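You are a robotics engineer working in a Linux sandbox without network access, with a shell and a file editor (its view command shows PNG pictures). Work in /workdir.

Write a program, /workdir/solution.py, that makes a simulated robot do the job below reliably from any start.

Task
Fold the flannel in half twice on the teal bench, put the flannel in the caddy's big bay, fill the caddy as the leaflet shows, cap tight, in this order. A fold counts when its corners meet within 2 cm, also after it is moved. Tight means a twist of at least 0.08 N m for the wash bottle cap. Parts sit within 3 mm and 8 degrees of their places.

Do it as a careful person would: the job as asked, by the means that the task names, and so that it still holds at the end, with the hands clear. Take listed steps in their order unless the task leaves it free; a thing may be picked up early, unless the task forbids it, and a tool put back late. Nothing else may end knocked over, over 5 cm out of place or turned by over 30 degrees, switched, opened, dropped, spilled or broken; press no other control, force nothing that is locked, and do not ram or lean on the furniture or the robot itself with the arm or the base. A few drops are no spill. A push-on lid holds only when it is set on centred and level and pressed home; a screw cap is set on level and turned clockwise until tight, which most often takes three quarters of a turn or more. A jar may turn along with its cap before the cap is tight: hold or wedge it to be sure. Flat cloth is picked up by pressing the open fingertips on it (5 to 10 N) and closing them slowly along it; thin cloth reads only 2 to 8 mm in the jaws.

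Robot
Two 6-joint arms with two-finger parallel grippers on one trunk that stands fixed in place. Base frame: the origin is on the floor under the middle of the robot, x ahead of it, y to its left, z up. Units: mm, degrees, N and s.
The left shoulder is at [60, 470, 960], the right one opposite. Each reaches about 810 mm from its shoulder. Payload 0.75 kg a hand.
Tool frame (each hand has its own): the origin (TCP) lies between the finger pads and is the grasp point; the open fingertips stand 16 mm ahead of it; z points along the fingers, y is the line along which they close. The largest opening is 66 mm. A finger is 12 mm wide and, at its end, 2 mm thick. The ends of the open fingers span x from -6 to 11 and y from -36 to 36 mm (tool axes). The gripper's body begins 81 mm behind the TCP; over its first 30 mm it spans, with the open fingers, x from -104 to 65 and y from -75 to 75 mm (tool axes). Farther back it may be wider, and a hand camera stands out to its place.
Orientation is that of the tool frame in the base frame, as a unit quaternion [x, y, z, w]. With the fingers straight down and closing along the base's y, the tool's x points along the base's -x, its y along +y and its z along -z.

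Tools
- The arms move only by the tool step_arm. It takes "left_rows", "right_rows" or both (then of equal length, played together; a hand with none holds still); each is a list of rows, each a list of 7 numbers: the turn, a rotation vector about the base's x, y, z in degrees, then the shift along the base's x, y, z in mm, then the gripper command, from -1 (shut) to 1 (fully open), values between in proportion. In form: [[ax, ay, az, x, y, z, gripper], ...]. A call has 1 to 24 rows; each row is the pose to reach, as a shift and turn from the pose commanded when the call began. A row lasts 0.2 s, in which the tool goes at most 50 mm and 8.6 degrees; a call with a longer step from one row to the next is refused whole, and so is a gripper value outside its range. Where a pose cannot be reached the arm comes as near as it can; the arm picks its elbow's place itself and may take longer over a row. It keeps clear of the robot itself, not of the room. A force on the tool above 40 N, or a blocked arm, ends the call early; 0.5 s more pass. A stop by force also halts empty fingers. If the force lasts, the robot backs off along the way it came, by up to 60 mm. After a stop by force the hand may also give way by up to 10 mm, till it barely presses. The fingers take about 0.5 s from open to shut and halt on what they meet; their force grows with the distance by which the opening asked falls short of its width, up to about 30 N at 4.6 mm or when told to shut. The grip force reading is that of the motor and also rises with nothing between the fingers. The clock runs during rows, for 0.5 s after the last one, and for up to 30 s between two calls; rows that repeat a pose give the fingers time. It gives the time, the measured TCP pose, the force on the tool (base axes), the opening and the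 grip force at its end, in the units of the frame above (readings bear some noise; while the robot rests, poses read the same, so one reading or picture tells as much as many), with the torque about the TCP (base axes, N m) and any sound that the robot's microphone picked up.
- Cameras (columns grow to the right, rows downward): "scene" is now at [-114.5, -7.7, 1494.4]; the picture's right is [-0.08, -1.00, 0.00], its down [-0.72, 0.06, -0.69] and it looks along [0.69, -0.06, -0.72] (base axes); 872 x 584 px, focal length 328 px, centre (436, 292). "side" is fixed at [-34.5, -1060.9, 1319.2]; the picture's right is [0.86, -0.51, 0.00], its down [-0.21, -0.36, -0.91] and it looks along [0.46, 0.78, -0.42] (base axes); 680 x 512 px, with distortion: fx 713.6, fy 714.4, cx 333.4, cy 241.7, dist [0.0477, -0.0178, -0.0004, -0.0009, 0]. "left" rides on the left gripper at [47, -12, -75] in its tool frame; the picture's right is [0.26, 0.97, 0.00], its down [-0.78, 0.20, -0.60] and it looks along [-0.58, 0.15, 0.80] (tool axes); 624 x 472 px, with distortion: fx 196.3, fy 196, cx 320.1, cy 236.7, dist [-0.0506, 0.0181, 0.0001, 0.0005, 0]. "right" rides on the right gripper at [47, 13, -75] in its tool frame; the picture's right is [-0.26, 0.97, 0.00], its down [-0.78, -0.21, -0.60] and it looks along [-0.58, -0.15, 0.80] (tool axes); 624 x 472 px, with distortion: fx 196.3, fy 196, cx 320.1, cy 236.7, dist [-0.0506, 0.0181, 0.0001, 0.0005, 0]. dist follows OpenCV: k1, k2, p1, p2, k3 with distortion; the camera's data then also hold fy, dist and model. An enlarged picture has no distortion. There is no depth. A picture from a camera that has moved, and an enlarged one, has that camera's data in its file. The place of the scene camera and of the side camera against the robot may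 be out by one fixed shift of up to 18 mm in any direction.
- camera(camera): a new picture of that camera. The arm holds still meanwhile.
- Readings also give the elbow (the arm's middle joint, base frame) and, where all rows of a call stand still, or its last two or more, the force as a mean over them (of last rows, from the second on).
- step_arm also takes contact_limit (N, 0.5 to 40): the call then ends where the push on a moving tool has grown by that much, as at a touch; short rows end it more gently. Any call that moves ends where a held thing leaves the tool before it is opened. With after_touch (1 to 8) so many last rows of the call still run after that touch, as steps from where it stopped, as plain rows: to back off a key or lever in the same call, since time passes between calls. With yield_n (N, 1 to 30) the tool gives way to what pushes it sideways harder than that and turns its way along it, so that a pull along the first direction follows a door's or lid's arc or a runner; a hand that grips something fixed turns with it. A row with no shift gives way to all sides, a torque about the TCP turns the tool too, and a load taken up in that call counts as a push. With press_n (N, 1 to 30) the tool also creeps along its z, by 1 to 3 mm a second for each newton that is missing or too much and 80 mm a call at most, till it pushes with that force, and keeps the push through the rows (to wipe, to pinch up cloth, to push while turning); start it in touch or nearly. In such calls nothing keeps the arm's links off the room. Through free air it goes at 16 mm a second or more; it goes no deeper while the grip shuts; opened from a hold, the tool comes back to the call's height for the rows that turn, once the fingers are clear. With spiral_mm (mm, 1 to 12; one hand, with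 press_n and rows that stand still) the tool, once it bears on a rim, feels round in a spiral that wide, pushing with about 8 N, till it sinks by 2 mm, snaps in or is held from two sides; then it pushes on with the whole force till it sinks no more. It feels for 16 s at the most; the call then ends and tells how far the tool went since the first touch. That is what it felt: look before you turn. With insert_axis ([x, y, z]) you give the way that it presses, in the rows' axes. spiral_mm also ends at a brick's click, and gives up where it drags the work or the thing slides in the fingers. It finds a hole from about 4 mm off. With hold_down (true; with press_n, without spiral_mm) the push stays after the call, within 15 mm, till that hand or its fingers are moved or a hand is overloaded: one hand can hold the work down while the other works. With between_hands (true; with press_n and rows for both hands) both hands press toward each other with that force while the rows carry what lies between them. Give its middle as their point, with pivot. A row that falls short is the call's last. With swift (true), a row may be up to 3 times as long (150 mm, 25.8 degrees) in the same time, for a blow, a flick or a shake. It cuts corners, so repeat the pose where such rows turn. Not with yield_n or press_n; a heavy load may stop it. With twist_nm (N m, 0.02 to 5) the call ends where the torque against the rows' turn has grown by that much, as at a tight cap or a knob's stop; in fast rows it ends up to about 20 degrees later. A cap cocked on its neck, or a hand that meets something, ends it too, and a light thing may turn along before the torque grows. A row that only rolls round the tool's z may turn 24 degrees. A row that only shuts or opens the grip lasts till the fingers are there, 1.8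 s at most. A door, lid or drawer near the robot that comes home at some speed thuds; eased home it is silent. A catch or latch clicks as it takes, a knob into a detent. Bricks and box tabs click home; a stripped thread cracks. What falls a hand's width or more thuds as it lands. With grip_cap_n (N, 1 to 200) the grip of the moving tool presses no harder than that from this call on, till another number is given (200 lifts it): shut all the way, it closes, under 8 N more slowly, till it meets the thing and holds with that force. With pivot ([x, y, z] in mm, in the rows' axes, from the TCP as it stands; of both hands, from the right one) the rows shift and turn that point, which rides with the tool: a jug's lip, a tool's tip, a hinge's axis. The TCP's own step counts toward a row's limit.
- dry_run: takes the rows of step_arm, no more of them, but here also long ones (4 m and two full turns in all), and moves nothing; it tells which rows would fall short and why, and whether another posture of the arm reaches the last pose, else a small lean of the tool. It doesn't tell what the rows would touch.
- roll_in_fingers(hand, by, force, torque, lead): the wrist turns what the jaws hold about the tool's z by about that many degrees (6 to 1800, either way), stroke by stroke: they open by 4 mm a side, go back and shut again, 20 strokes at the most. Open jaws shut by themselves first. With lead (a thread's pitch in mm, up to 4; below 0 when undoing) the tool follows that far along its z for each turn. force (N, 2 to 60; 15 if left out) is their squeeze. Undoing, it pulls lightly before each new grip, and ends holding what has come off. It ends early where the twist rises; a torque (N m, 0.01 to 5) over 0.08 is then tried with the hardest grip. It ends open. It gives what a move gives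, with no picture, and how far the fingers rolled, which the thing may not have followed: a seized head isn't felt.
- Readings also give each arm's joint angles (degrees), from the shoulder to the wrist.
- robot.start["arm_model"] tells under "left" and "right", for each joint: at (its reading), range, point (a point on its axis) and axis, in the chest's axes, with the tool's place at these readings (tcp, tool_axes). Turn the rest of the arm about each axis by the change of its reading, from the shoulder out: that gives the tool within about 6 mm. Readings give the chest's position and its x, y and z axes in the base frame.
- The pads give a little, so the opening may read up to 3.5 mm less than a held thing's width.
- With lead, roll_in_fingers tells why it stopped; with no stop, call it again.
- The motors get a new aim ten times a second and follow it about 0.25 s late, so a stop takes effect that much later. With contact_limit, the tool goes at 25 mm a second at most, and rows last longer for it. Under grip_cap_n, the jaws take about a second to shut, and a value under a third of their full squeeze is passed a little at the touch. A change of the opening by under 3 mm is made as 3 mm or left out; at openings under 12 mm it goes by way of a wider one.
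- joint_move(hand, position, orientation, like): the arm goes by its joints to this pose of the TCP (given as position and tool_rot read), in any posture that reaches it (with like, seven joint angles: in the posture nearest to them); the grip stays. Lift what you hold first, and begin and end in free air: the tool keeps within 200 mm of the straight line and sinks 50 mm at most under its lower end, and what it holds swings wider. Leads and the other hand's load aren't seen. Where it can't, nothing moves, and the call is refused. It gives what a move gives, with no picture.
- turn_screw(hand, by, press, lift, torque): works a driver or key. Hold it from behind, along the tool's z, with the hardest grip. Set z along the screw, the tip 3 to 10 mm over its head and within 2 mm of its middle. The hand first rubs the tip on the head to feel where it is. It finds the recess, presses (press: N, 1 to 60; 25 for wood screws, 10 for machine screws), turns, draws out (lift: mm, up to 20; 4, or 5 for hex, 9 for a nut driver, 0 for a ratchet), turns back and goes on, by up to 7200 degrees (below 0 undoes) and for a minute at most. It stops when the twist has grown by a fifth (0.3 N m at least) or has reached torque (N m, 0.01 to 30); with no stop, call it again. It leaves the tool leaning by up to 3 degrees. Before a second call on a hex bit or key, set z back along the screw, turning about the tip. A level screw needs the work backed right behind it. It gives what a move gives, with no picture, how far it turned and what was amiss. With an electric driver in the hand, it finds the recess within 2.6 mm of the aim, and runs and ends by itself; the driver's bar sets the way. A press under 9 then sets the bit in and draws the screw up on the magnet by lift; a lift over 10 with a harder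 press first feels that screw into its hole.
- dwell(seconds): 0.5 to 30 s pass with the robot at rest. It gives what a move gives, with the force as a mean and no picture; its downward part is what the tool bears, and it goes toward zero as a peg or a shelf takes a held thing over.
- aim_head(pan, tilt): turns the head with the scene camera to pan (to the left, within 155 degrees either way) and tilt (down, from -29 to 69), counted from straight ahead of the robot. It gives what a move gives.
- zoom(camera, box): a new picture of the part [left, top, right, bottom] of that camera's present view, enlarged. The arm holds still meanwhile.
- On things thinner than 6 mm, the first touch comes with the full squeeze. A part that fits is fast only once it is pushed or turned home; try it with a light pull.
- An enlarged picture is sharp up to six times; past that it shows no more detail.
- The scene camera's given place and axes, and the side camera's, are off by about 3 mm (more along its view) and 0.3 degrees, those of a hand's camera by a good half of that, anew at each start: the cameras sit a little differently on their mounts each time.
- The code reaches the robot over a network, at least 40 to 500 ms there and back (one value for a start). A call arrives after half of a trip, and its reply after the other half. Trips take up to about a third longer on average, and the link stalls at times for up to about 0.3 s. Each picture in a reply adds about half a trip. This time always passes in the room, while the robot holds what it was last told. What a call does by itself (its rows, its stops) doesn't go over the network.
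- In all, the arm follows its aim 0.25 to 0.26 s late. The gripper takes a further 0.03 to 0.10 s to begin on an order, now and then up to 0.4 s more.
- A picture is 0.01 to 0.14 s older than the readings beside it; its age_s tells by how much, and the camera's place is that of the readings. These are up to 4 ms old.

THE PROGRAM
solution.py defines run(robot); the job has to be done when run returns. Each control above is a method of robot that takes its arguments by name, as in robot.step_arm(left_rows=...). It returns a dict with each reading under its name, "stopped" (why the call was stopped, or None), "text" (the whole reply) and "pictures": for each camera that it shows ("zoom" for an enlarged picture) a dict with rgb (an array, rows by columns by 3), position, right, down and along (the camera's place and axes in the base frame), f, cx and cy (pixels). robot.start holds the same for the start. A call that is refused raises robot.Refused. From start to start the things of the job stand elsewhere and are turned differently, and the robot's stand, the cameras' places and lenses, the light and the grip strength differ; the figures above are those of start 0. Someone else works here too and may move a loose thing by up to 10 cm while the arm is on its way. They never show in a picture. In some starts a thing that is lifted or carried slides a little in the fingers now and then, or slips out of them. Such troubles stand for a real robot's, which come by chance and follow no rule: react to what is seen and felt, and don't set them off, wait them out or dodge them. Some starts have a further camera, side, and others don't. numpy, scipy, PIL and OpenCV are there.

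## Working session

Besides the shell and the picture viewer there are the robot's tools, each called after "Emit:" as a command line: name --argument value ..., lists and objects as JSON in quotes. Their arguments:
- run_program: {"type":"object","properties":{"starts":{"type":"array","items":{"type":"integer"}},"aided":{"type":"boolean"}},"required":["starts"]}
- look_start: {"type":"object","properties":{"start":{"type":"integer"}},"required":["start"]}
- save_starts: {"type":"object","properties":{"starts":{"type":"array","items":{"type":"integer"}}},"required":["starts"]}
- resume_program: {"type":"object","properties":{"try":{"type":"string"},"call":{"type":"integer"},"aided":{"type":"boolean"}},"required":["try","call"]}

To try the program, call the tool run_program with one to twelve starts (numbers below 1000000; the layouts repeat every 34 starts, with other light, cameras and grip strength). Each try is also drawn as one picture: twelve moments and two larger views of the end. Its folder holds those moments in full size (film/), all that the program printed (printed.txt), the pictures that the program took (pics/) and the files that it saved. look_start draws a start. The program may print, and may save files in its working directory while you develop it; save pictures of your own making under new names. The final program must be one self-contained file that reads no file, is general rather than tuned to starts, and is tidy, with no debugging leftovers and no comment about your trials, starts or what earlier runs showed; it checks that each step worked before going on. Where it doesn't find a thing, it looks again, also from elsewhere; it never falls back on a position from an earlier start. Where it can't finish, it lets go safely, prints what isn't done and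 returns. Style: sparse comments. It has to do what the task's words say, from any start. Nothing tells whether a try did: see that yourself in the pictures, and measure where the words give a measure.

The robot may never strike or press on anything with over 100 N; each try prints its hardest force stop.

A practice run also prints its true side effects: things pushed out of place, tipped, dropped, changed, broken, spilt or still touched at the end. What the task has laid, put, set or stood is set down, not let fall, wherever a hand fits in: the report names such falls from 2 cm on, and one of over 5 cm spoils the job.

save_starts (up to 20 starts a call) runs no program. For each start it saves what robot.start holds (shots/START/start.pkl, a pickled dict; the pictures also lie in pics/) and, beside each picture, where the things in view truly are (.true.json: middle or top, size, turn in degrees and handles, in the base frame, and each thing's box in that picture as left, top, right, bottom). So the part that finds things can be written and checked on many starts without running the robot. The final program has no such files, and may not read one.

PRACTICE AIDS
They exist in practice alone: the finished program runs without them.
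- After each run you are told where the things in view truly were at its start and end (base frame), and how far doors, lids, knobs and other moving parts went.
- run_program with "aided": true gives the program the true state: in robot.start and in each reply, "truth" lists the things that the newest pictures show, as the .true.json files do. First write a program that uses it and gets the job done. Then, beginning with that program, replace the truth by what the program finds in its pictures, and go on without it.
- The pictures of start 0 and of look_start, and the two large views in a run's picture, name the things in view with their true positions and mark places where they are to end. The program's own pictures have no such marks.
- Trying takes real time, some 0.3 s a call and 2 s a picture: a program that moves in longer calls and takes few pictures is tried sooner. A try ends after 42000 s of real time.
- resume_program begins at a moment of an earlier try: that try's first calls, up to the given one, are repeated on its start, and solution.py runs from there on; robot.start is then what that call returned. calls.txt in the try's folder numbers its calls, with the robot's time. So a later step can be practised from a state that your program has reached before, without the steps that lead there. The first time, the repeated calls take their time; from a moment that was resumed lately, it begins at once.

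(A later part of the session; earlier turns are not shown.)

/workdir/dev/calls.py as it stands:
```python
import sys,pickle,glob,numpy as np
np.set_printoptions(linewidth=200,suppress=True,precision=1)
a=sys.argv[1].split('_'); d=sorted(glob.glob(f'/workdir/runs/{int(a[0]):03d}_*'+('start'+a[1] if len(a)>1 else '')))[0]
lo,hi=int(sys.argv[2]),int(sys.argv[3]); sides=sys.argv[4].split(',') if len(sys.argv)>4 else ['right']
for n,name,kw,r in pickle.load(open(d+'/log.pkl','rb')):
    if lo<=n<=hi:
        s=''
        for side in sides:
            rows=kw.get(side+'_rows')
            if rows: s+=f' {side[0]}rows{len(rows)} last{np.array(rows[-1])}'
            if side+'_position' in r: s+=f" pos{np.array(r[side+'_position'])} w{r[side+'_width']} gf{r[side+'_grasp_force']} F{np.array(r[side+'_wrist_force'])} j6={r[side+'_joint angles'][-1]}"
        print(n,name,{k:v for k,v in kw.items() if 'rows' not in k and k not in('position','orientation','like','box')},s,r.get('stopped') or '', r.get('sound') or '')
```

```bash
cd /workdir && cat src/q_fold.py
```

```text
# ---------------------------------------------------------------- folding

# For so many layers: the jaws' opening when they are set on the cloth, their push, down to what opening they push,
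# and how far from the left and the right edge they stand.
PINCHES = {1: (38, 6, 0, 20, 14), 2: (50, 18, 21, 24, 27)}
SQUARED = 117  # from the second crease to a wall, when the ends of all layers bear against it


def tip_pose(arm, p, yaw=0.0, width=0.0, lean=10.0, dip=0.0):
    """The hand turned to the other one, jaws along yaw, its nearer fingertip at p (z from the bench).
    It leans further, and then tips forward, as far as its reach demands."""
    side = np.sign(arm.shoulder[1])
    for total in np.arange(lean, 85):
        over = min(total, max(lean, 35))
        R = rot(np.cross(toward(yaw), UP) * (dip + total - over) * DEG) @ hand_pose(p, yaw - 90 * side, over)[:3, :3]
        T = pose(p + UP * (BENCH + 6 * np.sin(over * DEG)), R) @ pose((-4, side * width / 2, -TIP))
        if arm.stretch(T) < -8:
            break
    return T


def level_pose(arm, p, facing, lean=0.0, lean_to=None, dip=0.0, width=0.0):
    """The middle between the fingertips at p (z from the bench), or with a width the right one, which dips under the other.
    The hand leans further if its reach demands."""
    for lean in np.arange(lean, 60, 0.5):
        R = rot(toward(facing) * dip * DEG) @ hand_pose(p, facing, lean, lean_to)[:3, :3]
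        T = pose(p + UP * (BENCH + 6 * np.sin(lean * DEG)), R) @ pose((-4, width / 2, -TIP))
        if arm.stretch(T) < -10:
            break
    return T


def above(p, height):
    return np.asarray(p) * (1, 1, 0) + height * UP


class Folding(Parts):
    """Folds the flannel with both hands beside the caddy, and brings it into the bay."""

    def flannel(self):
        """With the hands out of the way: the outline of the flannel on the bench."""
        self.park_both()
        low, high = self.caddy[:3, 3] + vec(-240, 60, 0), self.caddy[:3, 3] + vec(260, 700, 0)
        view = self.scene(box_corners(low, high))
        view.hide(apply(self.caddy, box_corners((-165, -103, 0), (165, 103, RIM))), 2)
        view.hide(apply(self.leaflet, PAGE * (1, 1, 0.94) + 18 * UP), 0)
        points = flannel_points(view, low, high, 2)
        if len(points) < 8000:
            raise Trouble("the flannel was not found")
        outline = Outline(points if len(points) > 70000 else flannel_points(view, low, high, 5))
        note('outline', outline.corners[:, :2].round().tolist(), 2 * outline.half[:2], outline.yaw); cloth_note(self, view, 'flannel', seen=outline.corners)  #dev
        return outline

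    # Hands on the cloth

    def poses(self, points, yaw=0.0, leans=(26, 38), **shape):
        """Poses for the hands at these points. Close together they lean apart."""
        poses = {arm: tip_pose(arm, p, yaw, **shape) for arm, p in points.items()}
        if len(points) == 2 and norm(points[self.left] - points[self.right]) < 200:
            left, right = leans
            poses[self.right] = tip_pose(self.right, points[self.right], yaw, lean=right, **shape)
            lean = np.degrees(np.arcsin(poses[self.right][:3, 2] @ toward(yaw + 90)))
            poses[self.left] = tip_pose(self.left, points[self.left], yaw, lean=left + max(right - lean, -6), **shape)
        return poses

    def move(self, stops, speed, yaw=0.0, trim=False, arms=None, **shape):
        poses = [self.poses(points, yaw, **shape) for points in stops]
        go({arm: [P[arm] for P in poses] for arm in arms or stops[0]}, speed=speed, width=shape.get("width"), trim=trim)

    def hover(self, points, yaw=0.0, **shape):
        for arm, T in self.poses(points, yaw, **shape).items():
            self.travel(T, arm=arm, width=shape.get("width", 0))

    def press(self, arms, drop, force, tries=5):
        """Lowers the hands by drop and presses down with about this force, until they are raised again."""
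        free = {arm: np.clip(arm.value("wrist_force")[2], 1.5, 6) for arm in arms}
        more = dict.fromkeys(arms, force)
        for lower in [drop] + [0] * (tries - 1):
            for arm in more:
                arm.push += more[arm]
            if lower:
                go({arm: [shifted(arm.aim, -UP * lower)] for arm in more}, speed=30)
            else:
                play({arm: ([arm.holding(arm.goal)], arm.grip) for arm in more})
            short = {arm: force + free[arm] - arm.value("wrist_force")[2] for arm in more}
            note('  press', [(a.side, '%.1f push %.1f f %.1f' % (tip_height(a), a.push, force - short[a]), a.value('wrist_force')[:2]) for a in more])  #dev
            more = {arm: max(min(short[arm], force), (580 / norm((arm.aim[:3, 3] - arm.shoulder)[:2])) ** 2)
                    for arm in more if short[arm] > force / 5}
            if not more:
                break

    def tow(self, arm, spot, shift):
        """Pulls the flannel along by a spot near its leading edge, under the shut fingertips."""
        T = hand_pose(above(spot, BENCH + 2), heading(shift), 20) @ pose((-4, 0, -TIP))
        self.travel(shifted(T, 40 * UP), arm=arm, width=0)
        arm.go(shifted(T, 10 * UP), speed=80)
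        self.press([arm], 10, 8)
        arm.go(shifted(arm.aim, shift), speed=40)
        note('  towed', shift, arm.value('wrist_force'), tip_height(arm))  #dev
        arm.go(shifted(arm.aim, 50 * UP), speed=80)

    def slide(self, outline, end, spots, **shape):
        """Drags the flannel to this pose under the shut fingertips, set on these spots of it, without swinging it out."""
        def least(T):
            return apply(T, SQUARE * outline.half).min(0) * vec(1, 1, 0)

        def at(T, height):
            return {arm: above(apply(T, spot), height) for arm, spot in spots.items()}

        change = gap(end, outline.T)
        bound = np.minimum(least(outline.T), least(end))
        path = [nudged(outline.T, change * s) for s in np.linspace(0, 1, int(norm(change * vec(1, 1, 0, 0, 0, 190)) / 25) + 2)]
        path = [shifted(T, np.maximum(bound - least(T), 0)) for T in path]
        self.hover(at(path[0], 40), **shape)
        self.move([at(path[0], 12)], 80, **shape)
        self.press(spots, 11, 5)
        self.move([at(T, 1) for T in path[1:]], 70, **shape)
        note('  slid', [(a.side, a.value('wrist_force')) for a in spots])  #dev
        self.move([at(path[-1], 50)], 80, **shape)

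    def gather(self, arms, force, width=0):
        """Shuts the pressing fingers slowly. From this width on they only brush the cloth."""
        for _ in range(4):
            try:
                set_widths(arms, width, int((arms[0].width - width) / 8) + 1)
                break
            except Stopped:
                if max(arm.width for arm in arms) < width + 5:
                    break
                for arm in arms:
                    arm.grip = arm.grip_for(arm.width)
                self.press(arms, 0, force)
        if width:
            cloth_note(self, self.scene(widened(self.left.aim[None, :3, 3], 160)), 'gathered')  #dev
            for arm in arms:
                arm.push = 0.0
            with suppress(Stopped):
                go({arm: [shifted(arm.T, UP)] for arm in arms}, speed=30)
            note('  raised', [round(tip_height(a), 1) for a in arms], [round(a.value('wrist_force')[2]) for a in arms])  #dev
        for _ in range(2):
            with suppress(Stopped):
                return set_widths(arms, 0, int(arms[0].width / 8) + 1)

    # The folds

    def pinch_middle(self, outline, layers):
        """Pinches up a ridge across the flannel's middle, with all its layers. Returns the two points that are held,
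        or None if the flannel is no longer where the outline has it."""
        yaw, ahead, missing = outline.yaw, toward(outline.yaw), self.hands
        local = apply(inv(outline.T), outline.points)
        across = local[np.abs(local[:, 0]) < 22, 1]
        width, force, ridge, left, right = PINCHES[layers]
        spots = [(0, y, 1.5 * layers) for y in (across.max() - left, across.min() + right)]
        points = dict(zip(self.hands, apply(outline.T, spots)))

        def at(height):
            return {arm: above(p - ahead * width / 2, height) for arm, p in points.items()}

        def holds(arm):
            view = arm.look(widened(points[arm][None], 60))
            lines = [line_near(view, points[arm] + way * 42 * ahead, ahead, 12) for way in (-1, 1)]
            keep_view(view, what='ridge', seen=[p for p in lines if p is not None]); note('  ridge', arm.side, arm.width, [p if p is None else round(float((p - points[arm]) @ ahead), 1) for p in lines])  #dev
            return 2.5 < arm.width < 8.7 if layers > 1 and arm is self.left else 1.1 < arm.width < 12

        self.hover(at(35), yaw, width=width)
        for attempt in range(4):
            self.move([at(20)], 50, yaw, True, missing, width=width)
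            for arm in missing:
                view = arm.look(widened(points[arm][None], 40))
                seen = line_near(view, points[arm], ahead, 18)
                note('  line', arm.side, seen if seen is None else (seen - points[arm]) @ ahead); keep_view(view, what='line', seen=seen)  #dev
                if seen is None and not (attempt or outline.steady):
                    return None
                points[arm] = points[arm] if seen is None else seen
            self.move([at(10)], 40, yaw, True, missing, width=width)
            self.press(missing, 9, force + attempt)
            note('  tips', [(a.side, apply(a.T, (4, 0, TIP)) - points[a]) for a in missing])  #dev
            self.gather(missing, force, ridge)
            cloth_note(self, self.scene(widened(outline.corners, 40)), 'pinched')  #dev
            missing = [arm for arm in missing if not holds(arm)]
            if not missing:
                return points
            set_widths(missing, width, 2)
        raise Trouble("the flannel could not be pinched up")

    def fold(self, outline, layers):
        """Lifts the flannel by its middle line till both halves hang, and lays it down away from the robot."""
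        points = self.pinch_middle(outline, layers)
        if not points:
            return
        apart = norm(points[self.left] - points[self.right])
        x, y = self.place[0], self.place[1] + 32
        x = min(x + 80, self.right.shoulder[0] + np.sqrt(700 ** 2 - (y - self.right.shoulder[1]) ** 2))

        def at(back, height):
            return {self.left: vec(x - back, y + apart, height), self.right: vec(x - back, y, height)}

        self.move([{arm: above(p, height) for arm, p in points.items()} for height in (60, 160)], 80, outline.yaw)
        cloth_note(self, self.scene(widened(outline.corners, 40)), 'lifted')  #dev
        self.move([at(168, 155)], 80)
        checkpoint(self, 'hung%d' % layers)  #dev
        self.move([at(153, 138), at(103, 108), at(55, 64), at(14, 18), at(0, 3 + 3 * layers)], 80)
        set_widths(self.hands, 28, 2)
        self.move([at(-6, 35), at(0, 70)], 60, width=28)
        checkpoint(self, 'fold%d' % layers)  #dev

    @property
    def place(self):
        """Where the middle of the flannel's right edge is to lie for a fold: beside the caddy, as near as the bench allows."""
        return vec(max(self.caddy[0, 3] - 55, 380), self.caddy[1, 3] + 125, 0)

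    def right_reach(self, p):
        return norm((p - self.right.shoulder)[:2])

    def next_move(self, outline, layers):
        """Folds the flannel if it lies right for that, or else draws it there. Halved, it has to lie lengthwise."""
        half, crosswise = HALF / layers, layers > 1 and outline.half[0] < outline.half[1]
        end = flat_pose(self.place[0], self.place[1] + half, -92 * crosswise)
        back = np.clip(305 - min(end[0, 3], outline.T[0, 3] + 99 * crosswise), -110, 0)
        spots = [(back, 120, 0), (back, -125, 0)] if layers == 1 else [(115, 20, 0), (back, -10, 0)]
        spots = dict(zip(self.hands, apply(flat_pose(0, 0, 90 * crosswise, 0), spots)))
        room = outline.corners[1:3, 1].min() - self.place[1] + 5
        pinch = apply(outline.T, (0, -half, 0))
        if self.right_reach(apply(outline.T, spots[self.right])) > 705 and room > 15:
            self.tow(self.left, apply(outline.T, (np.clip(6 * outline.yaw, -50, 90), 22 - outline.half[1], 0)), toward(-90) * room)
        elif crosswise or abs(outline.yaw) > 10 or pinch[0] < 345 or self.right_reach(pinch) > max(self.right_reach(self.place) + 12, 640):
            self.slide(outline, end, spots)
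        else:
            checkpoint(self, 'placed%d' % layers)  #dev
            self.fold(outline, layers)

    def fold_twice(self):
        """Looks at the flannel before each move, and goes by the size that it has."""
        corners = 0
        for _ in range(14):
            outline = self.flannel()
            outline.steady, corners = norm(outline.corners - corners) < 12, outline.corners.copy()
            try:
                if outline.measures(HALF, HALF, 36):
                    return self.square_up()
                if outline.measures(2 * HALF, 2 * HALF + 8, 30):
                    outline.complete()
                    self.next_move(outline, 1)
                elif outline.measures(HALF, 2 * HALF, 32):
                    self.next_move(outline, 2)
                else:
                    raise Trouble("the flannel does not lie flat and square")
            except Stopped:
                self.let_be()
        raise Trouble("the flannel could not be folded")

    # The folded packet

    @property
    def bay(self):
        return self.caddy @ pose(above(BAY, 0))

    def packet(self):
        """With the hands out of the way: the outline of the folded flannel, in the bay or beside it."""
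        self.park_both()
        low, high = self.bay[:3, 3] + vec(-300, -115, 0), self.bay[:3, 3] + vec(135, 450, 0)
        view = self.scene(box_corners(low, high))
        points = flannel_points(view, low, high, 12, 0.65)
        if len(points) < 8000:
            raise Trouble("the flannel was not found")
        outline, red = Outline(points), view.pick(redness(view), view.project(points + 12 * UP))
        view.hide(np.r_[points[::40], points[::40] + 30 * UP], 8)
        self.follow_caddy(view)
        if outline.T[1, 3] > self.bay[1, 3] + 97:
            outline.turn_to_hems(red)
        note('packet', apply(inv(self.bay), outline.corners)[:, :2].round().tolist(), 2 * outline.half[:2], outline.yaw, 45.0); cloth_note(self, view, 'packet', seen=outline.corners)  #dev
        return outline

    def line_up(self, outline, end, within):
        """Slides and turns the packet toward end, by about a quarter turn at the most. False if it lies there."""
        miss = gap(end, outline.T)[[0, 1, 5]] / (1, 1, DEG)
        if (np.abs(miss) < within).all():
            return False
        turn = miss[2] * (1.11 if abs(miss[2]) < 108 else 0.6)
        way, aside = toward(80 - turn / 2 - outline.yaw), toward(90 - outline.yaw)
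        left, right = (size * way / np.abs(way).max() for size in (51, -43))
        right = right + aside * max(self.caddy[1, 3] + 150 - apply(outline.T, right)[1], 0)
        self.slide(outline, flat_pose(*end[:2, 3], outline.yaw + turn), {self.left: left, self.right: right}, leans=(36, 33))
        return True

    def set_on(self, arm, T, width, force=6):
        """Sets the fingertips down from above, and presses."""
        self.travel(shifted(T, 50 * UP), arm=arm, width=width)
        arm.go(shifted(T, 17 * UP), speed=80, trim=True)
        self.press([arm], 17, force, force - 1)

    def knock_up(self, outline, wall):
        """The left hand holds the packet by its second crease. In turns, the right fingertips push its open side in,
        and both take it along till the ends of all layers stand against the wall."""
        left, right = self.hands
        start = outline.folded_corner()
        side = apply(inv(start), outline.points)[:, 0].max()
        narrow, along = min(124, side - 40), apply(inv(wall) @ start, (120, 0, 0))[0]
        near, away = (wall @ flat_pose(along, -length, 4, 0) @ pose((-120, 0, 0)) for length in (SQUARED, SQUARED + 42))
        stops = [(start, narrow), (start, narrow + 10), (near, narrow + 8), (away, narrow + 8)]
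        stops += [(away, narrow - 2), (away, narrow + 8), (near, narrow + 6)]

        def hold(T):
            return level_pose(left, above(apply(T, (84, 38, 0)), 3), heading(T[:3, 1]) + 6, 28)

        def finger(T, width, height=0):
            p = np.minimum(apply(inv(wall) @ T, (width + 3, 112, 0)), (np.inf, -28, 0))
            return tip_pose(right, above(apply(wall, p), height), lean=25, dip=10)

        note('  knock', side, *(inv(wall) @ start)[:2, 3])  #dev
        self.set_on(left, hold(start), 66)
        self.set_on(right, finger(start, side + 10), 0, 2)
        go({left: [hold(T) for T, _ in stops], right: [finger(*stop) for stop in stops]}, speed=30)
        cloth_note(self, self.scene(widened(outline.corners, 90)), 'sided')  #dev
        right.go(finger(near, narrow + 32, 4), finger(near, narrow + 46, 50), speed=50)

    def square_up(self):
        """Brings the packet's corners together on the bench, against the caddy's wall."""
        knocks = 0
        for _ in range(9):
            outline = self.packet()
            wall = self.caddy @ flat_pose(0, 103, 180, 0)
            if knocks and outline.creases_from(wall)[1] < 143 + 5 * knocks:
                note('squared', outline.creases_from(wall)[1]); checkpoint(self, 'squared')  #dev
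                return
            with suppress(Stopped):
                if not self.line_up(outline, flat_pose(max(wall[0, 3] - 60, 400), wall[1, 3] + 106, 180), (25, 40, 15)):
                    checkpoint(self, 'turned')  #dev
                    self.knock_up(outline, wall)
                    knocks += 1
            self.let_be()
        raise Trouble("the flannel's corners could not be brought together")

    # Into the bay

    def scoop(self, arm, outline):
        """One fingertip goes under the second crease and raises it, and the other one closes on it in the air.
        Returns whether the crease is held."""
        crease = outline.folded_corner(0)

        def at(inward, height, width):
            p = above(apply(crease, (68, inward, 0)), height)
            return level_pose(arm, p, outline.yaw, 6, outline.yaw + 5, 18, width)

        self.set_on(arm, at(-12, 0, OPEN), OPEN, 2)
        arm.go(at(19, 0, OPEN), speed=30)
        note('  tips', apply(inv(crease) @ arm.T, (4, -33, TIP)), tip_height(arm))  #dev
        way = np.r_[np.linspace((22, 2, 61), (42, 20, 36), 6), np.linspace((42, 20, 36), (46, 22, 0), 6)]
        arm.follow([at(*stop) for stop in way], width=way[:, 2])
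        arm.go(at(55, 50, 0), speed=50)
        note('  crease', arm.width); cloth_note(self, self.scene(widened(outline.corners, 60)), 'scooped')  #dev
        return arm.width > 1.2

    def haul(self, arm):
        """Draws the packet over the wall by its raised crease, and lays that down in the bay."""
        for stops in (((-45, 150, 88, 15), (-15, 125, 90, 5), (8, 95, 90, -5), (8, 50, 75, 0)), ((3, 0, 60, 0), (-4, -46, 25, 0), (-4, -60, 12, 0))):
            points = [above(apply(self.bay, (x, y, 0)), height) for x, y, height, _ in stops]
            arm.go(*(level_pose(arm, p, stop[3], 15, arm.bearing(p)) for p, stop in zip(points, stops)), speed=60)
            cloth_note(self, self.scene(widened(points[-1][None] + vec(0, 50, BENCH - 30), 150)), 'hauled')  #dev
        arm.set_width(28, 2)
        arm.go(shifted(arm.aim, 60 * UP), speed=60)

    def drag(self, poses, spot, width):
        """Drags the packet over the bay's floor through these poses, under the open right fingertips set on this spot of it."""
        arm = self.right
        first, *way = (level_pose(arm, above(apply(T, spot), BAY[2] + 3), heading(T[:3, 1]) - 12) for T in poses)
        self.set_on(arm, first, width)
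        arm.go(*way, speed=40)
        cloth_note(self, self.scene(widened(arm.aim[None, :3, 3], 140)), 'dragged')  #dev
        arm.go(shifted(arm.aim, 50 * UP), speed=60)

    def into_corner(self, outline, corner, row):
        """Squares the packet in the bay's corner, held this far from its second crease: by turns its open side and its ends."""
        start = outline.folded_corner()
        free = apply(inv(start), outline.points)[:, 1].max() + 14
        stops = ((172, free, 0), (132, free, -2), (146, free, -1), (146, 111, 2), (146, 132, 0), (128, 132, -2), (137, SQUARED, 1))
        note('  knock', free - 14, *(inv(corner) @ start)[:2, 3])  #dev
        self.drag([start] + [corner @ flat_pose(-x, -y, turn, 0) for x, y, turn in stops], (78, row, 0), 66)

    def stow(self):
        """Turns the packet's second crease toward the caddy, brings the packet over the wall and squares it in the bay."""
        crossings = knocks = 0
        for _ in range(16):
            outline = self.packet()
            corner, local = self.bay @ pose((92, 97, 0)), apply(inv(self.bay), outline.points)
            middle, (low, high), over = local.mean(0), np.percentile(local, (1, 99), axis=0), local[local[:, 1] < 85]
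            inside = -97 < low[0] < -25 and -99 < low[1] and high[1] < 101
            if inside and knocks and (outline.creases_from(corner) < (147 + 3 * knocks, 129 + 2 * knocks)).all():
                note('stowed', outline.creases_from(corner), low, high); checkpoint(self, 'stowed')  #dev
                return
            with suppress(Stopped):
                if inside:
                    checkpoint(self, 'inside')  #dev
                    self.into_corner(outline, corner, 42 + 16 * (knocks % 2))
                    knocks += 1
                elif len(over) > 1500:
                    self.drag([self.bay @ pose(middle), self.bay], over.mean(0) - middle, 30)
                elif crossings > 3:
                    break
                elif not self.line_up(outline, flat_pose(max(self.caddy[0, 3] - 85, 350), self.caddy[1, 3] + 222, 32), (18, 12, 12)):
                    checkpoint(self, 'beside')  #dev
                    crossings += 1
                    arm = self.left if self.right_reach(outline.T[:3, 3]) > 718 else self.right
                    if self.scoop(arm, outline):
                        self.haul(arm)
            self.let_be()
        raise Trouble("the flannel could not be brought into the bay")

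    def let_be(self):
        """Opens the hands that pinch the flannel, close over it, and raises them."""
        for arm in self.hands:
            if arm.width < 20 and arm.aim[2, 3] < BENCH + 130:
                arm.go(shifted(arm.aim, UP * min(BENCH + 42 - arm.aim[2, 3], 0)), speed=50)
                arm.set_width(46, 2)
            self.rise(arm, 80)
```

```bash
cd /workdir && cat exp/z_base.py && cat dev/var.sh && cat exp/f8.py && cat dev/harness.py && cat src/y_job.py
```

```text
def revive(job):
    for arm in job.hands:
        arm.take(job.robot.start); arm.grip = arm.grip_for(arm.width if arm.width > 5 else 0); arm.rest(); arm.sync()
def peek(job, what):
    c = apply(job.bay, (92, 97, 0))
    v = job.scene(widened(c[None] + vec(-60, -50, 0), 100))
    keep_view(v, what=what)
    f = true_thing(job.robot, 'flannel'); b = true_thing(job.robot, "caddy's big bay")
    if b: job.tb = np.array(b[0]['top']) + (92, 97, 0)
    if f:
        P = np.array(f[0]['own_corners']) - job.tb
        note('PEEK', what, np.round(P[[0, 3, 2, 1]]).astype(int).tolist(), 'top', f[0]['top_z'] - 748, 'max %.0f' % np.linalg.norm(P[:, None] - P[None], axis=2).max())
def logged_drag(job):
    def drag(poses, spot, width):
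        arm = job.right
        first, *way = (level_pose(arm, above(apply(T, spot), BAY[2] + 3), heading(T[:3, 1]) - 12) for T in poses)
        job.set_on(arm, first, width); peek(job, 'on')
        for k, T in enumerate(way):
            arm.go(T, speed=40); peek(job, 's%d' % k)
        arm.go(shifted(arm.aim, 50 * UP), speed=60)
    job.drag = drag
def guarded(job, outline, row, before, after, at=(-18, -26), high=10, log=True):
    left, right = job.hands
    corner = job.bay @ pose((92, 97, 0))
    start = outline.folded_corner()
    free = apply(inv(start), outline.points)[:, 1].max() + 14
    hold = lambda T: level_pose(right, above(apply(T, (78, row, 0)), BAY[2] + 3), heading(T[:3, 1]) - 12)
    def way(stops, tag):
        Ts = [hold(corner @ flat_pose(-x, -(y if y > 50 else free + y), turn, 0)) for x, y, turn in stops]
        if not log: return right.go(*Ts, speed=40)
        for k, T in enumerate(Ts):
            right.go(T, speed=40); peek(job, '%s%d' % (tag, k))
            note('   lag', gap(T, right.T)[:3], right.value('wrist_force'))
    job.set_on(right, hold(start), 66)
    way(before, 'b')
    if at:
        G = tip_pose(left, above(apply(corner, (*at, 0)), BAY[2] + high), lean=30)
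        note('guard', left.stretch(G), 180 - tilt_of(G))
        job.travel(shifted(G, 40 * UP), arm=left, width=0)
        left.go(shifted(G, 10 * UP), speed=60, trim=True)
        left.go(G, speed=30, trim=True)
        note('guard tip', tip_height(left) - BAY[2], apply(inv(corner) @ left.T, (4, 0, TIP)))
        if log: peek(job, 'guard')
    way(after, 's')
    job.let_be2()
def let_be2(job):
    for arm in job.hands:
        if arm.aim[2, 3] < BENCH + 60: arm.go(arm.raised(arm.aim, 80), speed=60)
Job.let_be2 = let_be2
#!/bin/bash
# var.sh CK ROW 'STOPS'
cd /workdir
cat > /tmp/x.py <<F
def experiment(job):
    revive(job); logged_drag(job)
    outline = job.packet(); peek(job, 'start')
    corner = job.bay @ pose((92, 97, 0))
    start = outline.folded_corner()
    free = apply(inv(start), outline.points)[:, 1].max() + 14
    stops = $3
    job.drag([start] + [corner @ flat_pose(-x, -y, turn, 0) for x, y, turn in stops], (78, $2, 0), 66)
    job.let_be(); job.packet(); peek(job, 'end')
F
cat exp/z_base.py /tmp/x.py > exp/z1.py; ./build.py exp/z1.py runs/$1
def experiment(job):
    steps = job.steps()
    job.do(steps[job.caddy is not None:3])
# ---- dev harness (never in the final file)
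import pickle, time, base64, zlib, traceback
np.set_printoptions(linewidth=200, suppress=True, precision=2)
_NOTES = []
class Logged:
    def __init__(s, robot, first=0):
        s._r = robot; s.n = first; s.start = robot.start; s.Refused = robot.Refused; s.log = [(first, 'start', {}, s._slim(robot.start))]
        s.truth = {}; s._truth(robot.start); s.clock = robot.start.get('clock', 0)
    def _truth(s, r):
        t = r.get('truth')
        if t: s.last_truth = t
    def _slim(s, r):
        r = dict(r); r['pictures'] = {k: {a: b for a, b in p.items() if a != 'rgb'} for k, p in (r.get('pictures') or {}).items()}
        return r
    def __getattr__(s, name):
        f = getattr(s._r, name)
        def call(**kw):
            r = f(**kw); s.n += 1; s.log.append((s.n, name, kw, s._slim(r))); s._truth(r); s.clock = r.get('clock', s.clock)
            if r.get('stopped'): note('STOP', r['stopped'])
            if 'heard' in r.get('text', ''): note('SOUND', [l for l in r['text'].split('\n') if 'heard' in l])
            return r
        return call
_ROBOT = [None]
def note(*a):
    r = _ROBOT[0]
    line = ('[%d %.0fs] ' % (r.n, r.clock) if r else '') + ' '.join(('%.2f' % x) if isinstance(x, float) else str(x) for x in a)
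    _NOTES.append(line)
    if r is None: print(line)
    else:
        with open('notes.txt', 'a') as f: f.write(line + '\n')
KEPT = ('Part', 'Solid', 'Pattern')
def _plain(o):
    if isinstance(o, View): return ('__view__', {k: v for k, v in o.__dict__.items() if k not in ('rgb', 'hidden')})
    if type(o).__name__ in KEPT: return ('__obj__', type(o).__name__, _plain(o.__dict__))
    if isinstance(o, dict): return {k: _plain(v) for k, v in o.items() if k not in ('robot', 'pictures', 'dev_at')}
    if type(o) in (list, tuple): return type(o)(_plain(v) for v in o)
    if type(o).__name__ == 'Arm': return ('__arm__', o.side)
    return o
def checkpoint(job, name):
    if _ROBOT[0] is None: return
    st = dict(call=job.robot.n, job=_plain(job.__dict__), left=_plain(job.left.__dict__), right=_plain(job.right.__dict__))
    name += '+' * sum(('CHECKPOINT ' + name) == l.split('] ', 1)[-1].rstrip('+') for l in _NOTES)
    pickle.dump(st, open('ck_%s.pkl' % name, 'wb')); note('CHECKPOINT', name)
def restore(robot, st):
    job = Job.__new__(Job); arms = {side: Arm.__new__(Arm) for side in ('left', 'right')}
    def back(o):
        if type(o) is tuple and len(o) > 1 and isinstance(o[0], str):
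            if o[0] == '__arm__': return arms[o[1]]
            if o[0] == '__view__':
                v = View.__new__(View); v.__dict__.update(o[1]); v.hidden = np.zeros(v.size[::-1].astype(int), bool); return v
            if o[0] == '__obj__':
                c = globals()[o[1]]; v = c.__new__(c); v.__dict__.update(back(o[2])); return v
        if isinstance(o, dict): return {k: back(v) for k, v in o.items()}
        if type(o) in (list, tuple): return type(o)(back(v) for v in o)
        return o
    for side, a in arms.items(): a.adrift = False; a.push = 0.0; a.__dict__.update(back(st[side])); a.robot = robot; a.limits[2, 0] = 19 * DEG
    job.__dict__.update(back(st['job'])); job.robot = robot
    job.__dict__.setdefault('area', job.caddy[:3, 3].copy())
    if isinstance(job.leaflet, Solid): job.leaflet = inv(job.leaflet.back) @ pose((-87, 0, 0))
    job.__dict__.setdefault('load', None)
    job.__dict__.setdefault('parts', [Part(name) for name in KINDS for _ in range(2 if name == 'adapter' else 1)])
    job.__dict__.setdefault('pattern', None); job.hands = job.left, job.right
    for p in job.parts: p.__dict__.setdefault('upset', False)
    return job
def keep(name, **things):
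    pickle.dump(_plain(things), open('%s.pkl' % name, 'wb'))
def keep_view(view, **more):
    if _ROBOT[0] is None: return
    d = dict(view.__dict__); d['hidden'] = zlib.compress(np.packbits(d['hidden']).tobytes()); d['jpg'] = cv2.imencode('.png', d.pop('rgb'))[1]
    pickle.dump(dict(view=('__view__', d), truth=_ROBOT[0].__dict__.get('last_truth'), **_plain(more)), open('view_%03d.pkl' % _ROBOT[0].n, 'wb'))
def true_thing(robot, name):
    return [t for t in robot.__dict__.get('last_truth', []) if t['name'] == name]
def run(robot):
    st = pickle.loads(zlib.decompress(base64.b64decode(STATE))) if STATE else None
    robot = Logged(robot, st['call'] if st else 0); _ROBOT[0] = robot; t0 = time.time()
    try:
        experiment(restore(robot, st) if st else Job(robot))
    except Exception:
        note(traceback.format_exc()); print(traceback.format_exc()[-150:])
    note('END wall', time.time() - t0, 'cpu', time.process_time())
    pickle.dump(robot.log, open('log.pkl', 'wb'))
def tip_height(arm):
    return min(apply(arm.T, (x, y * arm.width / 2, TIP))[2] for x in (-2, 10) for y in (-1, 1)) - BENCH
def cloth_note(job, view, what, **more):
    keep_view(view, what=what, **more)
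    f = true_thing(job.robot, 'flannel'); c = true_thing(job.robot, 'record care caddy')
    if c: job.off = np.r_[job.caddy[:2, 3] - c[0]['centre'][:2], 0]
    if not f: return
    P = np.array(f[0]['own_corners']) + getattr(job, 'off', 0) - UP * BENCH
    D = np.linalg.norm(P[:, None] - P[None], axis=2)
    note('   TRUE', what, np.round(P).astype(int).tolist(), 'top', f[0]['top_z'] - BENCH, 'AB %.0f DC %.0f max %.0f' % (D[0, 3], D[1, 2], D.max()))
def _stopped(self, *a):
    Exception.__init__(self, *a); note('STOPPED', *a)
Stopped.__init__ = _stopped
# ---------------------------------------------------------------- the job

class Job(Folding):
    def steps(self):
        return [("make out the bench", self.get_ready), ("fold the flannel twice", self.fold_twice),
                ("put it in the big bay", self.stow), ("fill the caddy", self.fill), ("screw the cap on tight", self.cap_bottle)]

    def attempt(self, step):
        """Runs a step. Returns what kept it from working, if anything did."""
        try:
            step()
        except (Trouble, self.robot.Refused, ValueError, np.linalg.LinAlgError) as trouble:
            note('TROUBLE', traceback.format_exc())  #dev
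            return trouble
        return None

    def do(self, steps):
        for k, (_, step) in enumerate(steps):
            for _ in range(3):
                trouble = self.attempt(step)
                if not trouble:
                    break
                self.stand_back()
            else:
                print(f"Not done: {'; '.join(name for name, _ in steps[k:])} ({trouble})")
                return
        self.stand_back()

    def stand_back(self):
        for step in (self.unload, self.let_be, self.park_both):
            self.attempt(step)
```

```bash
cd /workdir && cat src/b_arm.py
```

```text
# ---------------------------------------------------------------- arms

JOINTS = [0, 1, 3, 4, 5, 6]
LINKS, REACH = 606.0, 597.0
WRIST = 200.0
TIP = 16.0
OPEN = 66.0
STIFFNESS = vec(250e3, 500e3, 400e3, 60e3, 150e3, 20e3)
# Unknowns of an arm: joint zeros, foot shift and turn, camera mount shift and turn, sag.
DOUBT = np.r_[[2 * DEG] * 6, 11, 11, 5, [0.35 * DEG] * 3, [0.5] * 3, [0.25 * DEG] * 3, [0.3 * DEG] * 2]


class Arm:
    """One arm, moved in the bench's frame. It learns how its readings differ from where it truly is."""

    def __init__(self, robot, side):
        self.robot, self.side, self.reply = robot, side, robot.start
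        model = robot.start["arm_model"][side]
        chest = np.array(robot.start["chest position"], float)
        self.home = np.radians(model["at"])[JOINTS]
        self.limits = np.radians(model["range"])[JOINTS]
        self.limits[2, 0] = 19 * DEG
        self.points = np.array(model["point"], float)[JOINTS] + chest
        self.axes = unit(np.array(model["axis"], float)[JOINTS])
        self.tool = pose(np.array(model["tcp"]) + chest, square_up(np.array(model["tool_axes"]).T))
        self.shoulder = self.points[1]
        self.error = np.zeros(len(DOUBT))
        self.error_cov = np.diag(DOUBT ** 2)
        self.sightings = []
        self.grip = 1.0
        self.take(robot.start)
        self.wide = View(robot.start["pictures"][side])
        self.mounts, self.lenses = [inv(self.read) @ self.wide.told], []
        self.lens = self.mounts[0]
        self.find_fingers(self.wide)
        self.rest()

    def _chain(self, q):
        R, t = np.eye(3), np.zeros(3)
        points, axes = np.zeros((6, 3)), np.zeros((6, 3))
        for j in range(6):
            points[j], axes[j] = R @ self.points[j] + t, R @ self.axes[j]
            turn = rot(axes[j] * (q[j] - self.home[j]))
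            R, t = turn @ R, turn @ (t - points[j]) + points[j]
        T = pose(t, R) @ self.tool
        return T, np.r_[np.cross(axes, T[:3, 3] - points).T, axes.T], points

    def _true(self, q, error=None):
        e = self.error if error is None else error
        T, J, points = self._chain(q)
        out = [norm((points[4] - points[j])[:2]) / 500 for j in (1, 2)]
        T, J, _ = self._chain(q + e[:6] + np.r_[0, e[18:20] * out, 0, 0, 0])
        foot = pose(self.shoulder + e[6:9], rot(e[9:12])) @ pose(-self.shoulder)
        return foot @ T, J

    def _solve(self, T, q, forward):
        """The joint angles, on from q, that come nearest to this pose."""
        (low, high), tried = self.limits.T, []
        for _ in range(30):
            now, J = forward(q)[:2]
            miss = gap(T, now) * vec(1, 1, 1, 200, 200, 200)
            tried.append((norm(miss), q))
            if norm(miss) < 0.01:
                break
            J = J * vec(1, 1, 1, 200, 200, 200)[:, None]
            for _ in range(3):
                step = np.linalg.solve(J.T @ J + 4 * np.eye(6), J.T @ miss)
                blocked = (q <= low) & (step < 0) | (q >= high) & (step > 0)
                if not blocked.any():
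                    break
                J[:, blocked] = 0
            q = np.clip(q + step * 0.4 / max(np.abs(step).max(), 0.4), low, high)
        return min(tried, key=lambda pair: pair[0])[1]

    def take(self, reply):
        self.reply = reply
        x, y, z, w = unit(self.value("tool_rot"))
        R = rot(unit(vec(x, y, z)) * 2 * np.arctan2(norm(vec(x, y, z)), w))
        self.read = pose(self.value("position"), R)
        self.q = self._solve(self.read, np.radians(self.value("joint angles"))[JOINTS], self._chain)

    def value(self, name):
        return np.array(self.reply[f"{self.side}_{name}"], float)

    @property
    def T(self):
        return self._true(self.q)[0] @ inv(self._chain(self.q)[0]) @ self.read

    @property
    def facing(self):
        return facing_of(self.aim)

    @property
    def roll(self):
        return wrap(self.facing - self.bearing(self.aim[:3, 3]))

    @property
    def width(self):
        return float(self.value("width"))

    def stretch(self, T):
        """How far beyond reach this tool pose lies (negative: within). Low down, the shoulder's range shortens it."""
        to = apply(T, (0, 0, -WRIST)) - self.shoulder - self.error[6:9]
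        kink = 77.2 * DEG - self.limits[1, 1] - self.error[1] - np.arcsin(to[2] / norm(to))
        return norm(to) - min(REACH, LINKS * np.cos(max(kink, 0)))

    def bend(self, T):
        """By how many degrees the wrist is bent in this tool pose: in all, and downward."""
        to = apply(T, (0, 0, -WRIST)) - self.shoulder
        rise = np.arcsin(to[2] / norm(to)) - np.arccos(min(norm(to) / LINKS, 1))
        along, under = (T[:3, 2] @ (toward(heading(to)) * np.cos(a) + UP * np.sin(a)) for a in (rise, rise - np.pi / 2))
        return np.degrees(np.arccos(along)), np.degrees(np.arctan2(under, along))

    def bearing(self, p):
        return heading(np.asarray(p)[:2] - self.shoulder[:2])

    # Seeing

    def _camera(self, q, error):
        return self._true(q, error)[0] @ self.lens @ pose(error[12:15], rot(error[15:18]))

    def _camera_slopes(self, q):
        T = self._camera(q, self.error)
        return T, np.stack([gap(self._camera(q, self.error + d), T) / d.sum()
                            for d in np.diag(DOUBT * 0.01)], 1)

    def camera_cov(self):
        H = self._camera_slopes(self.q)[1]
        return H @ self.error_cov @ H.T + spread(0.5, 0.15)

    def placed(self, view):
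        view.tool = self.T
        view.T = view.tool @ self.lens @ pose(self.error[12:15], rot(self.error[15:18]))
        return view

    def look(self, around=None):
        """A picture from the hand, enlarged about these points if any are given."""
        if around is None:
            picture = self.robot.camera(camera=self.side)["pictures"][self.side]
        else:
            box = self.placed(copy.copy(self.wide)).box_about(around)
            picture = self.robot.zoom(camera=self.side, box=box)["pictures"]["zoom"]
        view = View(picture)
        self.mounts = self.mounts[-30:] + [inv(self.read) @ view.told]
        self.read = view.told @ inv(mean_pose(self.mounts))
        self.q = self._solve(self.read, self.q, self._chain)
        self.placed(view)
        for side in (-1, 1):
            for part in FINGER:
                view.hide(apply(view.tool, (part + vec(0, self.width / 2, 0)) * vec(1, side, 1)))
        return view

    def find_fingers(self, view):
        lens = fit_fingers(view, mean_pose(self.mounts), self.width)
        if lens is not None:
            self.lenses.append(lens)
            self.lens = mean_pose(self.lenses)

    def learn(self, camera, cov):
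        """Takes in that the camera, at the present joint readings, truly stands at this pose."""
        self.sightings.append((self.q.copy(), camera, np.linalg.inv(cov + spread(0.3, 0.08))))
        for _ in range(3):
            A, b = np.diag(DOUBT ** -2), -self.error / DOUBT ** 2
            for q, seen, weight in self.sightings:
                T, H = self._camera_slopes(q)
                miss = gap(seen, T)
                weight = weight / (1 + (miss @ weight @ miss / 60 if _ else 0))
                A, b = A + H.T @ weight @ H, b + H.T @ weight @ miss
            self.error_cov = np.linalg.inv(A)
            self.error = self.error + self.error_cov @ b
        self.aim = self._true(self.goal)[0]

    # Moving

    def _lead(self, q):
        """How far each joint's command has to lead it: by its sag, by its friction on the side it moves to,
        and by what it gives under the tool's downward push."""
        T, J, points = self._chain(q)
        out = norm(((T[:3, 3] + points[4]) / 2 - self.shoulder)[:2])
        low = vec(-0.32, 0.1 - 0.0042 * out, -0.92, -0.04, -0.17, -0.2)
        high = vec(0.3, 0.28 - 0.0014 * out, -0.14, 0.08, 0.12, 0.25)
        return ((high + low) + self.trend * (high - low)) / 2 * DEG + self.bias - self.push * J[2] / STIFFNESS

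    def rest(self):
        """Takes the arm to be held just where it is, as it is after a stop."""
        self.trend, self.bias, self.push, self.adrift = np.zeros(6), np.zeros(6), 0.0, True
        self.command, self.aim, self.goal = self._chain(self.q + self._lead(self.q))[0], self.T, self.q

    def sync(self):
        """In free air: sets the commanded pose outright, if a stop has left it unknown, and bends a straight elbow."""
        if not self.adrift:
            return
        self.rest()
        T = self.commands([self.raised(self.aim, -99)])[0]
        half = rotvec_of(T[:3, :3]) / 2
        quaternion = np.r_[unit(half) * np.sin(norm(half)), np.cos(norm(half))]
        try:
            self.take(self.robot.joint_move(hand=self.side, position=T[:3, 3].tolist(), orientation=quaternion.tolist(),
                                             like=self.value("joint angles").tolist()))
        except self.robot.Refused:
            return self.rest()
        self.command, self.aim, self.goal, self.adrift = T, self.T, self.q, False

    def commands(self, path, trim=False):
        """The commands that take the tool along these poses. With trim, the last move's miss is made up for."""
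        q, commands = self.q, []
        if path[-1][2, 3] > self.aim[2, 3] + 8:
            self.push = 0.0
        for T in path:
            goal = self._solve(T, q, self._true)
            trend = np.clip(self.trend + (goal - q) / (0.08 * DEG), -1, 1)
            if trim and not commands:
                gain = np.where(trend * self.trend > 0, 1.0, 0.55) * vec(0.7, 0.7, 0.65, 0.45, 0.45, 0.45)
                self.bias = np.clip(self.bias + gain * (self.goal - q), -1.5 * DEG, 1.5 * DEG)
            self.bias = self.bias * np.exp(-np.abs(goal - q).max() / (40 * DEG))
            q, self.trend = goal, trend
            commands.append(self.holding(q))
        self.aim, self.goal = path[-1], q
        return commands

    def holding(self, q):
        aim = q + self._lead(q)
        aim[2] = max(aim[2], 15 * DEG)
        return self._chain(aim)[0]

    def follow(self, path, width=None, trim=False, **options):
        """Plays tool poses, one a row."""
        play({self: (self.commands(path, trim), self.grip_for(width))}, **options)

    def grip_for(self, width):
        return self.grip if width is None else np.clip(np.asarray(width) / 33 - 1, -1, 1)

    def go(self, *stops, **options):
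        go({self: stops}, **options)

    def raised(self, T, height):
        """T lifted to at least this height over the bench, and drawn in if it has to be."""
        T = shifted(T, UP * max(BENCH + height - T[2, 3], 0))
        while self.stretch(T) > 0:
            T = shifted(T, -2 * toward(self.bearing(T[:3, 3])))
        return T

    def arc(self, start, end, step=130.0):
        """Poses from start to end on an arc about the shoulder, so as to stay within reach and not wind or flip the wrist."""
        def unswung(T):
            way = self.bearing(T[:3, 3])
            turn = rot(UP * -way * DEG)
            roll = wrap(facing_of(T) - way)
            return vec(way, roll), pose(turn @ (T[:3, 3] - self.shoulder), rot(UP * -roll * DEG) @ turn @ T[:3, :3])

        (a, A), (b, B) = unswung(start), unswung(end)
        count = int(max(norm(end[:3, 3] - start[:3, 3]), 3 * abs(b - a)[1], 200 * norm(gap(B, A)[3:])) / step) + 1
        poses, least = [], min(20, self.bend(start)[1] - 1, self.bend(end)[1] - 1)
        for s in np.linspace(0, 1, count + 1):
            (way, roll), T = (a + (b - a) * s) * DEG, nudged(A, gap(B, A) * s)
            T = pose(self.shoulder + rot(UP * way) @ T[:3, 3], rot(UP * (way + roll)) @ T[:3, :3])
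            while self.bend(T)[1] < least:
                T[:3, :3] = rot(toward(way / DEG + 90) * 2 * DEG) @ T[:3, :3]
            poses.append(self.raised(T, -99))
        return poses[:-1] + [end]

    def swing(self, T, speed=230.0, **options):
        self.go(*self.arc(self.aim, T)[1:], speed=speed, **options)

    def settle(self, T, point=(0, 0, 0), within=0.8, depth=1.2, turn=1.0, tries=6):
        """Corrects the pose until this point of the tool lies so near to where T would have it."""
        for left in range(tries, -1, -1):
            now = self.T
            miss, twist = apply(T, point) - apply(now, point), gap(T, now)[3:]
            near = norm(miss[:2]) <= within and abs(miss[2]) <= depth and norm(twist) <= turn * DEG
            note('   settle', miss, twist / DEG)  #dev
            if near or not left:
                return near
            R = rot(twist * np.clip(2 * norm(twist) / (turn * DEG) - 1, 0, 1)) @ now[:3, :3]
            miss[2] *= np.clip(2 * abs(miss[2]) / depth - 1, 0, 1)
            goal = pose(apply(now, point) + miss - R @ np.asarray(point, float), R)
            self.follow([goal], trim=True)

    def set_width(self, width, rows=1, **options):
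        set_widths([self], width, rows, **options)


def play(moves, **options):
    """Sends commanded poses and grips, the same number for each arm."""
    arms = list(moves)
    count = len(moves[arms[0]][0])
    rows = {arm: [] for arm in arms}
    last = {arm: arm.command for arm in arms}
    for k in range(count):
        steps = {arm: gap(moves[arm][0][k], last[arm]) for arm in arms}
        parts = int(max(max(norm(d[:3]) / 49, norm(d[3:]) / (8.4 * DEG)) for d in steps.values())) + 1
        for arm in arms:
            grip = np.broadcast_to(moves[arm][1], count)[k]
            rows[arm] += [(nudged(last[arm], steps[arm] * (i + 1) / parts), grip) for i in range(parts)]
            last[arm] = moves[arm][0][k]
    for first in range(0, len(rows[arms[0]]), 24):
        call = {}
        for arm in arms:
            batch = [(gap(T, arm.command), grip) for T, grip in rows[arm][first:first + 24]]
            call[f"{arm.side}_rows"] = [[float(v) for v in (*np.degrees(d[3:]), *d[:3], grip)] for d, grip in batch]
        reply = arms[0].robot.step_arm(**call, **options)
        stop = reply["stopped"] or next((name for name in reply if "out of reach" in name), None)
        for arm in arms:
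            arm.take(reply)
            arm.command, arm.grip = rows[arm][first:first + 24][-1]
            if norm(gap(arm.command, arm.read) * vec(1, 1, 1, 200, 200, 200)) > 70:
                stop = stop or f"the {arm.side} hand did not get there"
        if stop:
            for arm in arms:
                arm.rest()
            raise Stopped(stop)


def go(stops, speed=200.0, width=None, trim=False, **options):
    """Moves each arm in straight lines through its tool poses, in step, easing out at the last."""
    paths = {arm: [arm.aim] for arm in stops}
    legs = list(zip(*stops.values()))
    for leg in legs:
        steps = {arm: gap(T, paths[arm][-1]) for arm, T in zip(stops, leg)}
        shift, turn = (max(norm(d[part]) for d in steps.values()) for part in (slice(3), slice(3, 6)))
        count = int(max(shift / (0.2 * speed), turn / (min(7.5, speed / 15) * DEG))) + 1
        shares = np.arange(1, count + 1) / count
        if leg is legs[-1] and max(shift, 200 * turn) / count > 10:
            shares = np.r_[shares[:-1], 1 - 0.4 / count, 1 - 0.12 / count, 1 - 0.02 / count, 1]
        for arm, path in paths.items():
            path += [nudged(path[-1], steps[arm] * s) for s in shares]
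    play({arm: (arm.commands(path[1:], trim), arm.grip_for(width)) for arm, path in paths.items()}, **options)


def set_widths(arms, width, rows=1, **options):
    """Moves the fingers, over so many rows, with the arms still."""
    play({arm: ([arm.command] * rows, np.linspace(arm.grip, arm.grip_for(width), rows + 1)[1:])
          for arm in arms}, **options)
```

```bash
cd /workdir/dev && python3 calls.py 184_start1025 186 225 2>&1 | cut -c1-220; cat zs.py; ls ../runs/184_start1025 ../runs/185_start1025 | head -40
```

```text
Traceback (most recent call last):
  File "/workdir/dev/calls.py", line 3, in <module>
    a=sys.argv[1].split('_'); d=sorted(glob.glob(f'/workdir/runs/{int(a[0]):03d}_*'+('start'+a[1] if len(a)>1 else '')))[0]
                                ~~~~~~~~~~~~~~~~~~~~~~~~~~~~~~~~~~~~~~~~~~~~~~~~~~~~~~~~~~~~~~~~~~~~~~~~~~~~~~~~~~~~~~~~^^^
IndexError: list index out of range
# zs.py RUN_start cols width lo hi : scene zooms of a (final build) run
from lib import *
r,s=map(int,sys.argv[1].split('_')); cols,w,lo,hi=map(int,sys.argv[2:6])
d=run_dir(r,s); ims=[];names=[]
for f in sorted(glob.glob(d+'/pics/*_zoom.png')):
    n=int(os.path.basename(f)[:3]); j=json.load(open(f[:-4]+'.json'))
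    if lo<=n<=hi and j['position'][2]>1400:
        im=cv2.imread(f); ims.append(cv2.resize(im,(w,int(w*.67)),interpolation=cv2.INTER_AREA)); names.append(str(n))
save(montage(ims,cols,names,1.0)); print(len(ims),names)
../runs/184_start1025:
calls.txt
film
film.png
pics
printed.txt
solution.py

../runs/185_start1025:
calls.txt
ck_beside.pkl
ck_cal.pkl
ck_fold1.pkl
ck_fold2.pkl
ck_hung1.pkl
ck_hung2.pkl
ck_inside+.pkl
ck_inside.pkl
ck_placed1.pkl
ck_placed2.pkl
ck_squared.pkl
ck_stowed.pkl
ck_turned.pkl
film
film.png
log.pkl
notes.txt
pics
printed.txt
solution.py
view_033.pkl
view_045.pkl
view_049.pkl
view_050.pkl
view_056.pkl
view_057.pkl
view_058.pkl
view_060.pkl
view_069.pkl
view_082.pkl
```

```bash
cd /workdir/dev && sed -n 186,215p ../runs/184_start1025/calls.txt | cut -c1-200; python3 zs.py 184_1025 3 520 160 260
```

```text
186 442.9 s step_arm
187 445.0 s step_arm
188 449.7 s step_arm
189 451.8 s step_arm
190 456.5 s step_arm
191 456.9 s zoom
192 462.8 s step_arm
193 464.9 s step_arm
194 466.4 s step_arm
195 468.6 s step_arm
196 471.9 s step_arm
197 473.5 s step_arm
198 475.1 s step_arm
199 476.9 s step_arm
200 478.8 s step_arm
201 480.9 s step_arm
202 485.2 s step_arm
203 485.6 s zoom
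204 491.3 s step_arm
205 496.9 s step_arm
206 498.8 s step_arm
207 500.0 s step_arm
208 501.2 s step_arm
209 502.2 s step_arm
210 503.4 s step_arm
211 505.3 s step_arm
212 507.6 s step_arm
213 509.1 s step_arm
214 511.6 s step_arm
215 513.3 s step_arm
6 ['169', '190', '191', '210', '231', '244']
```

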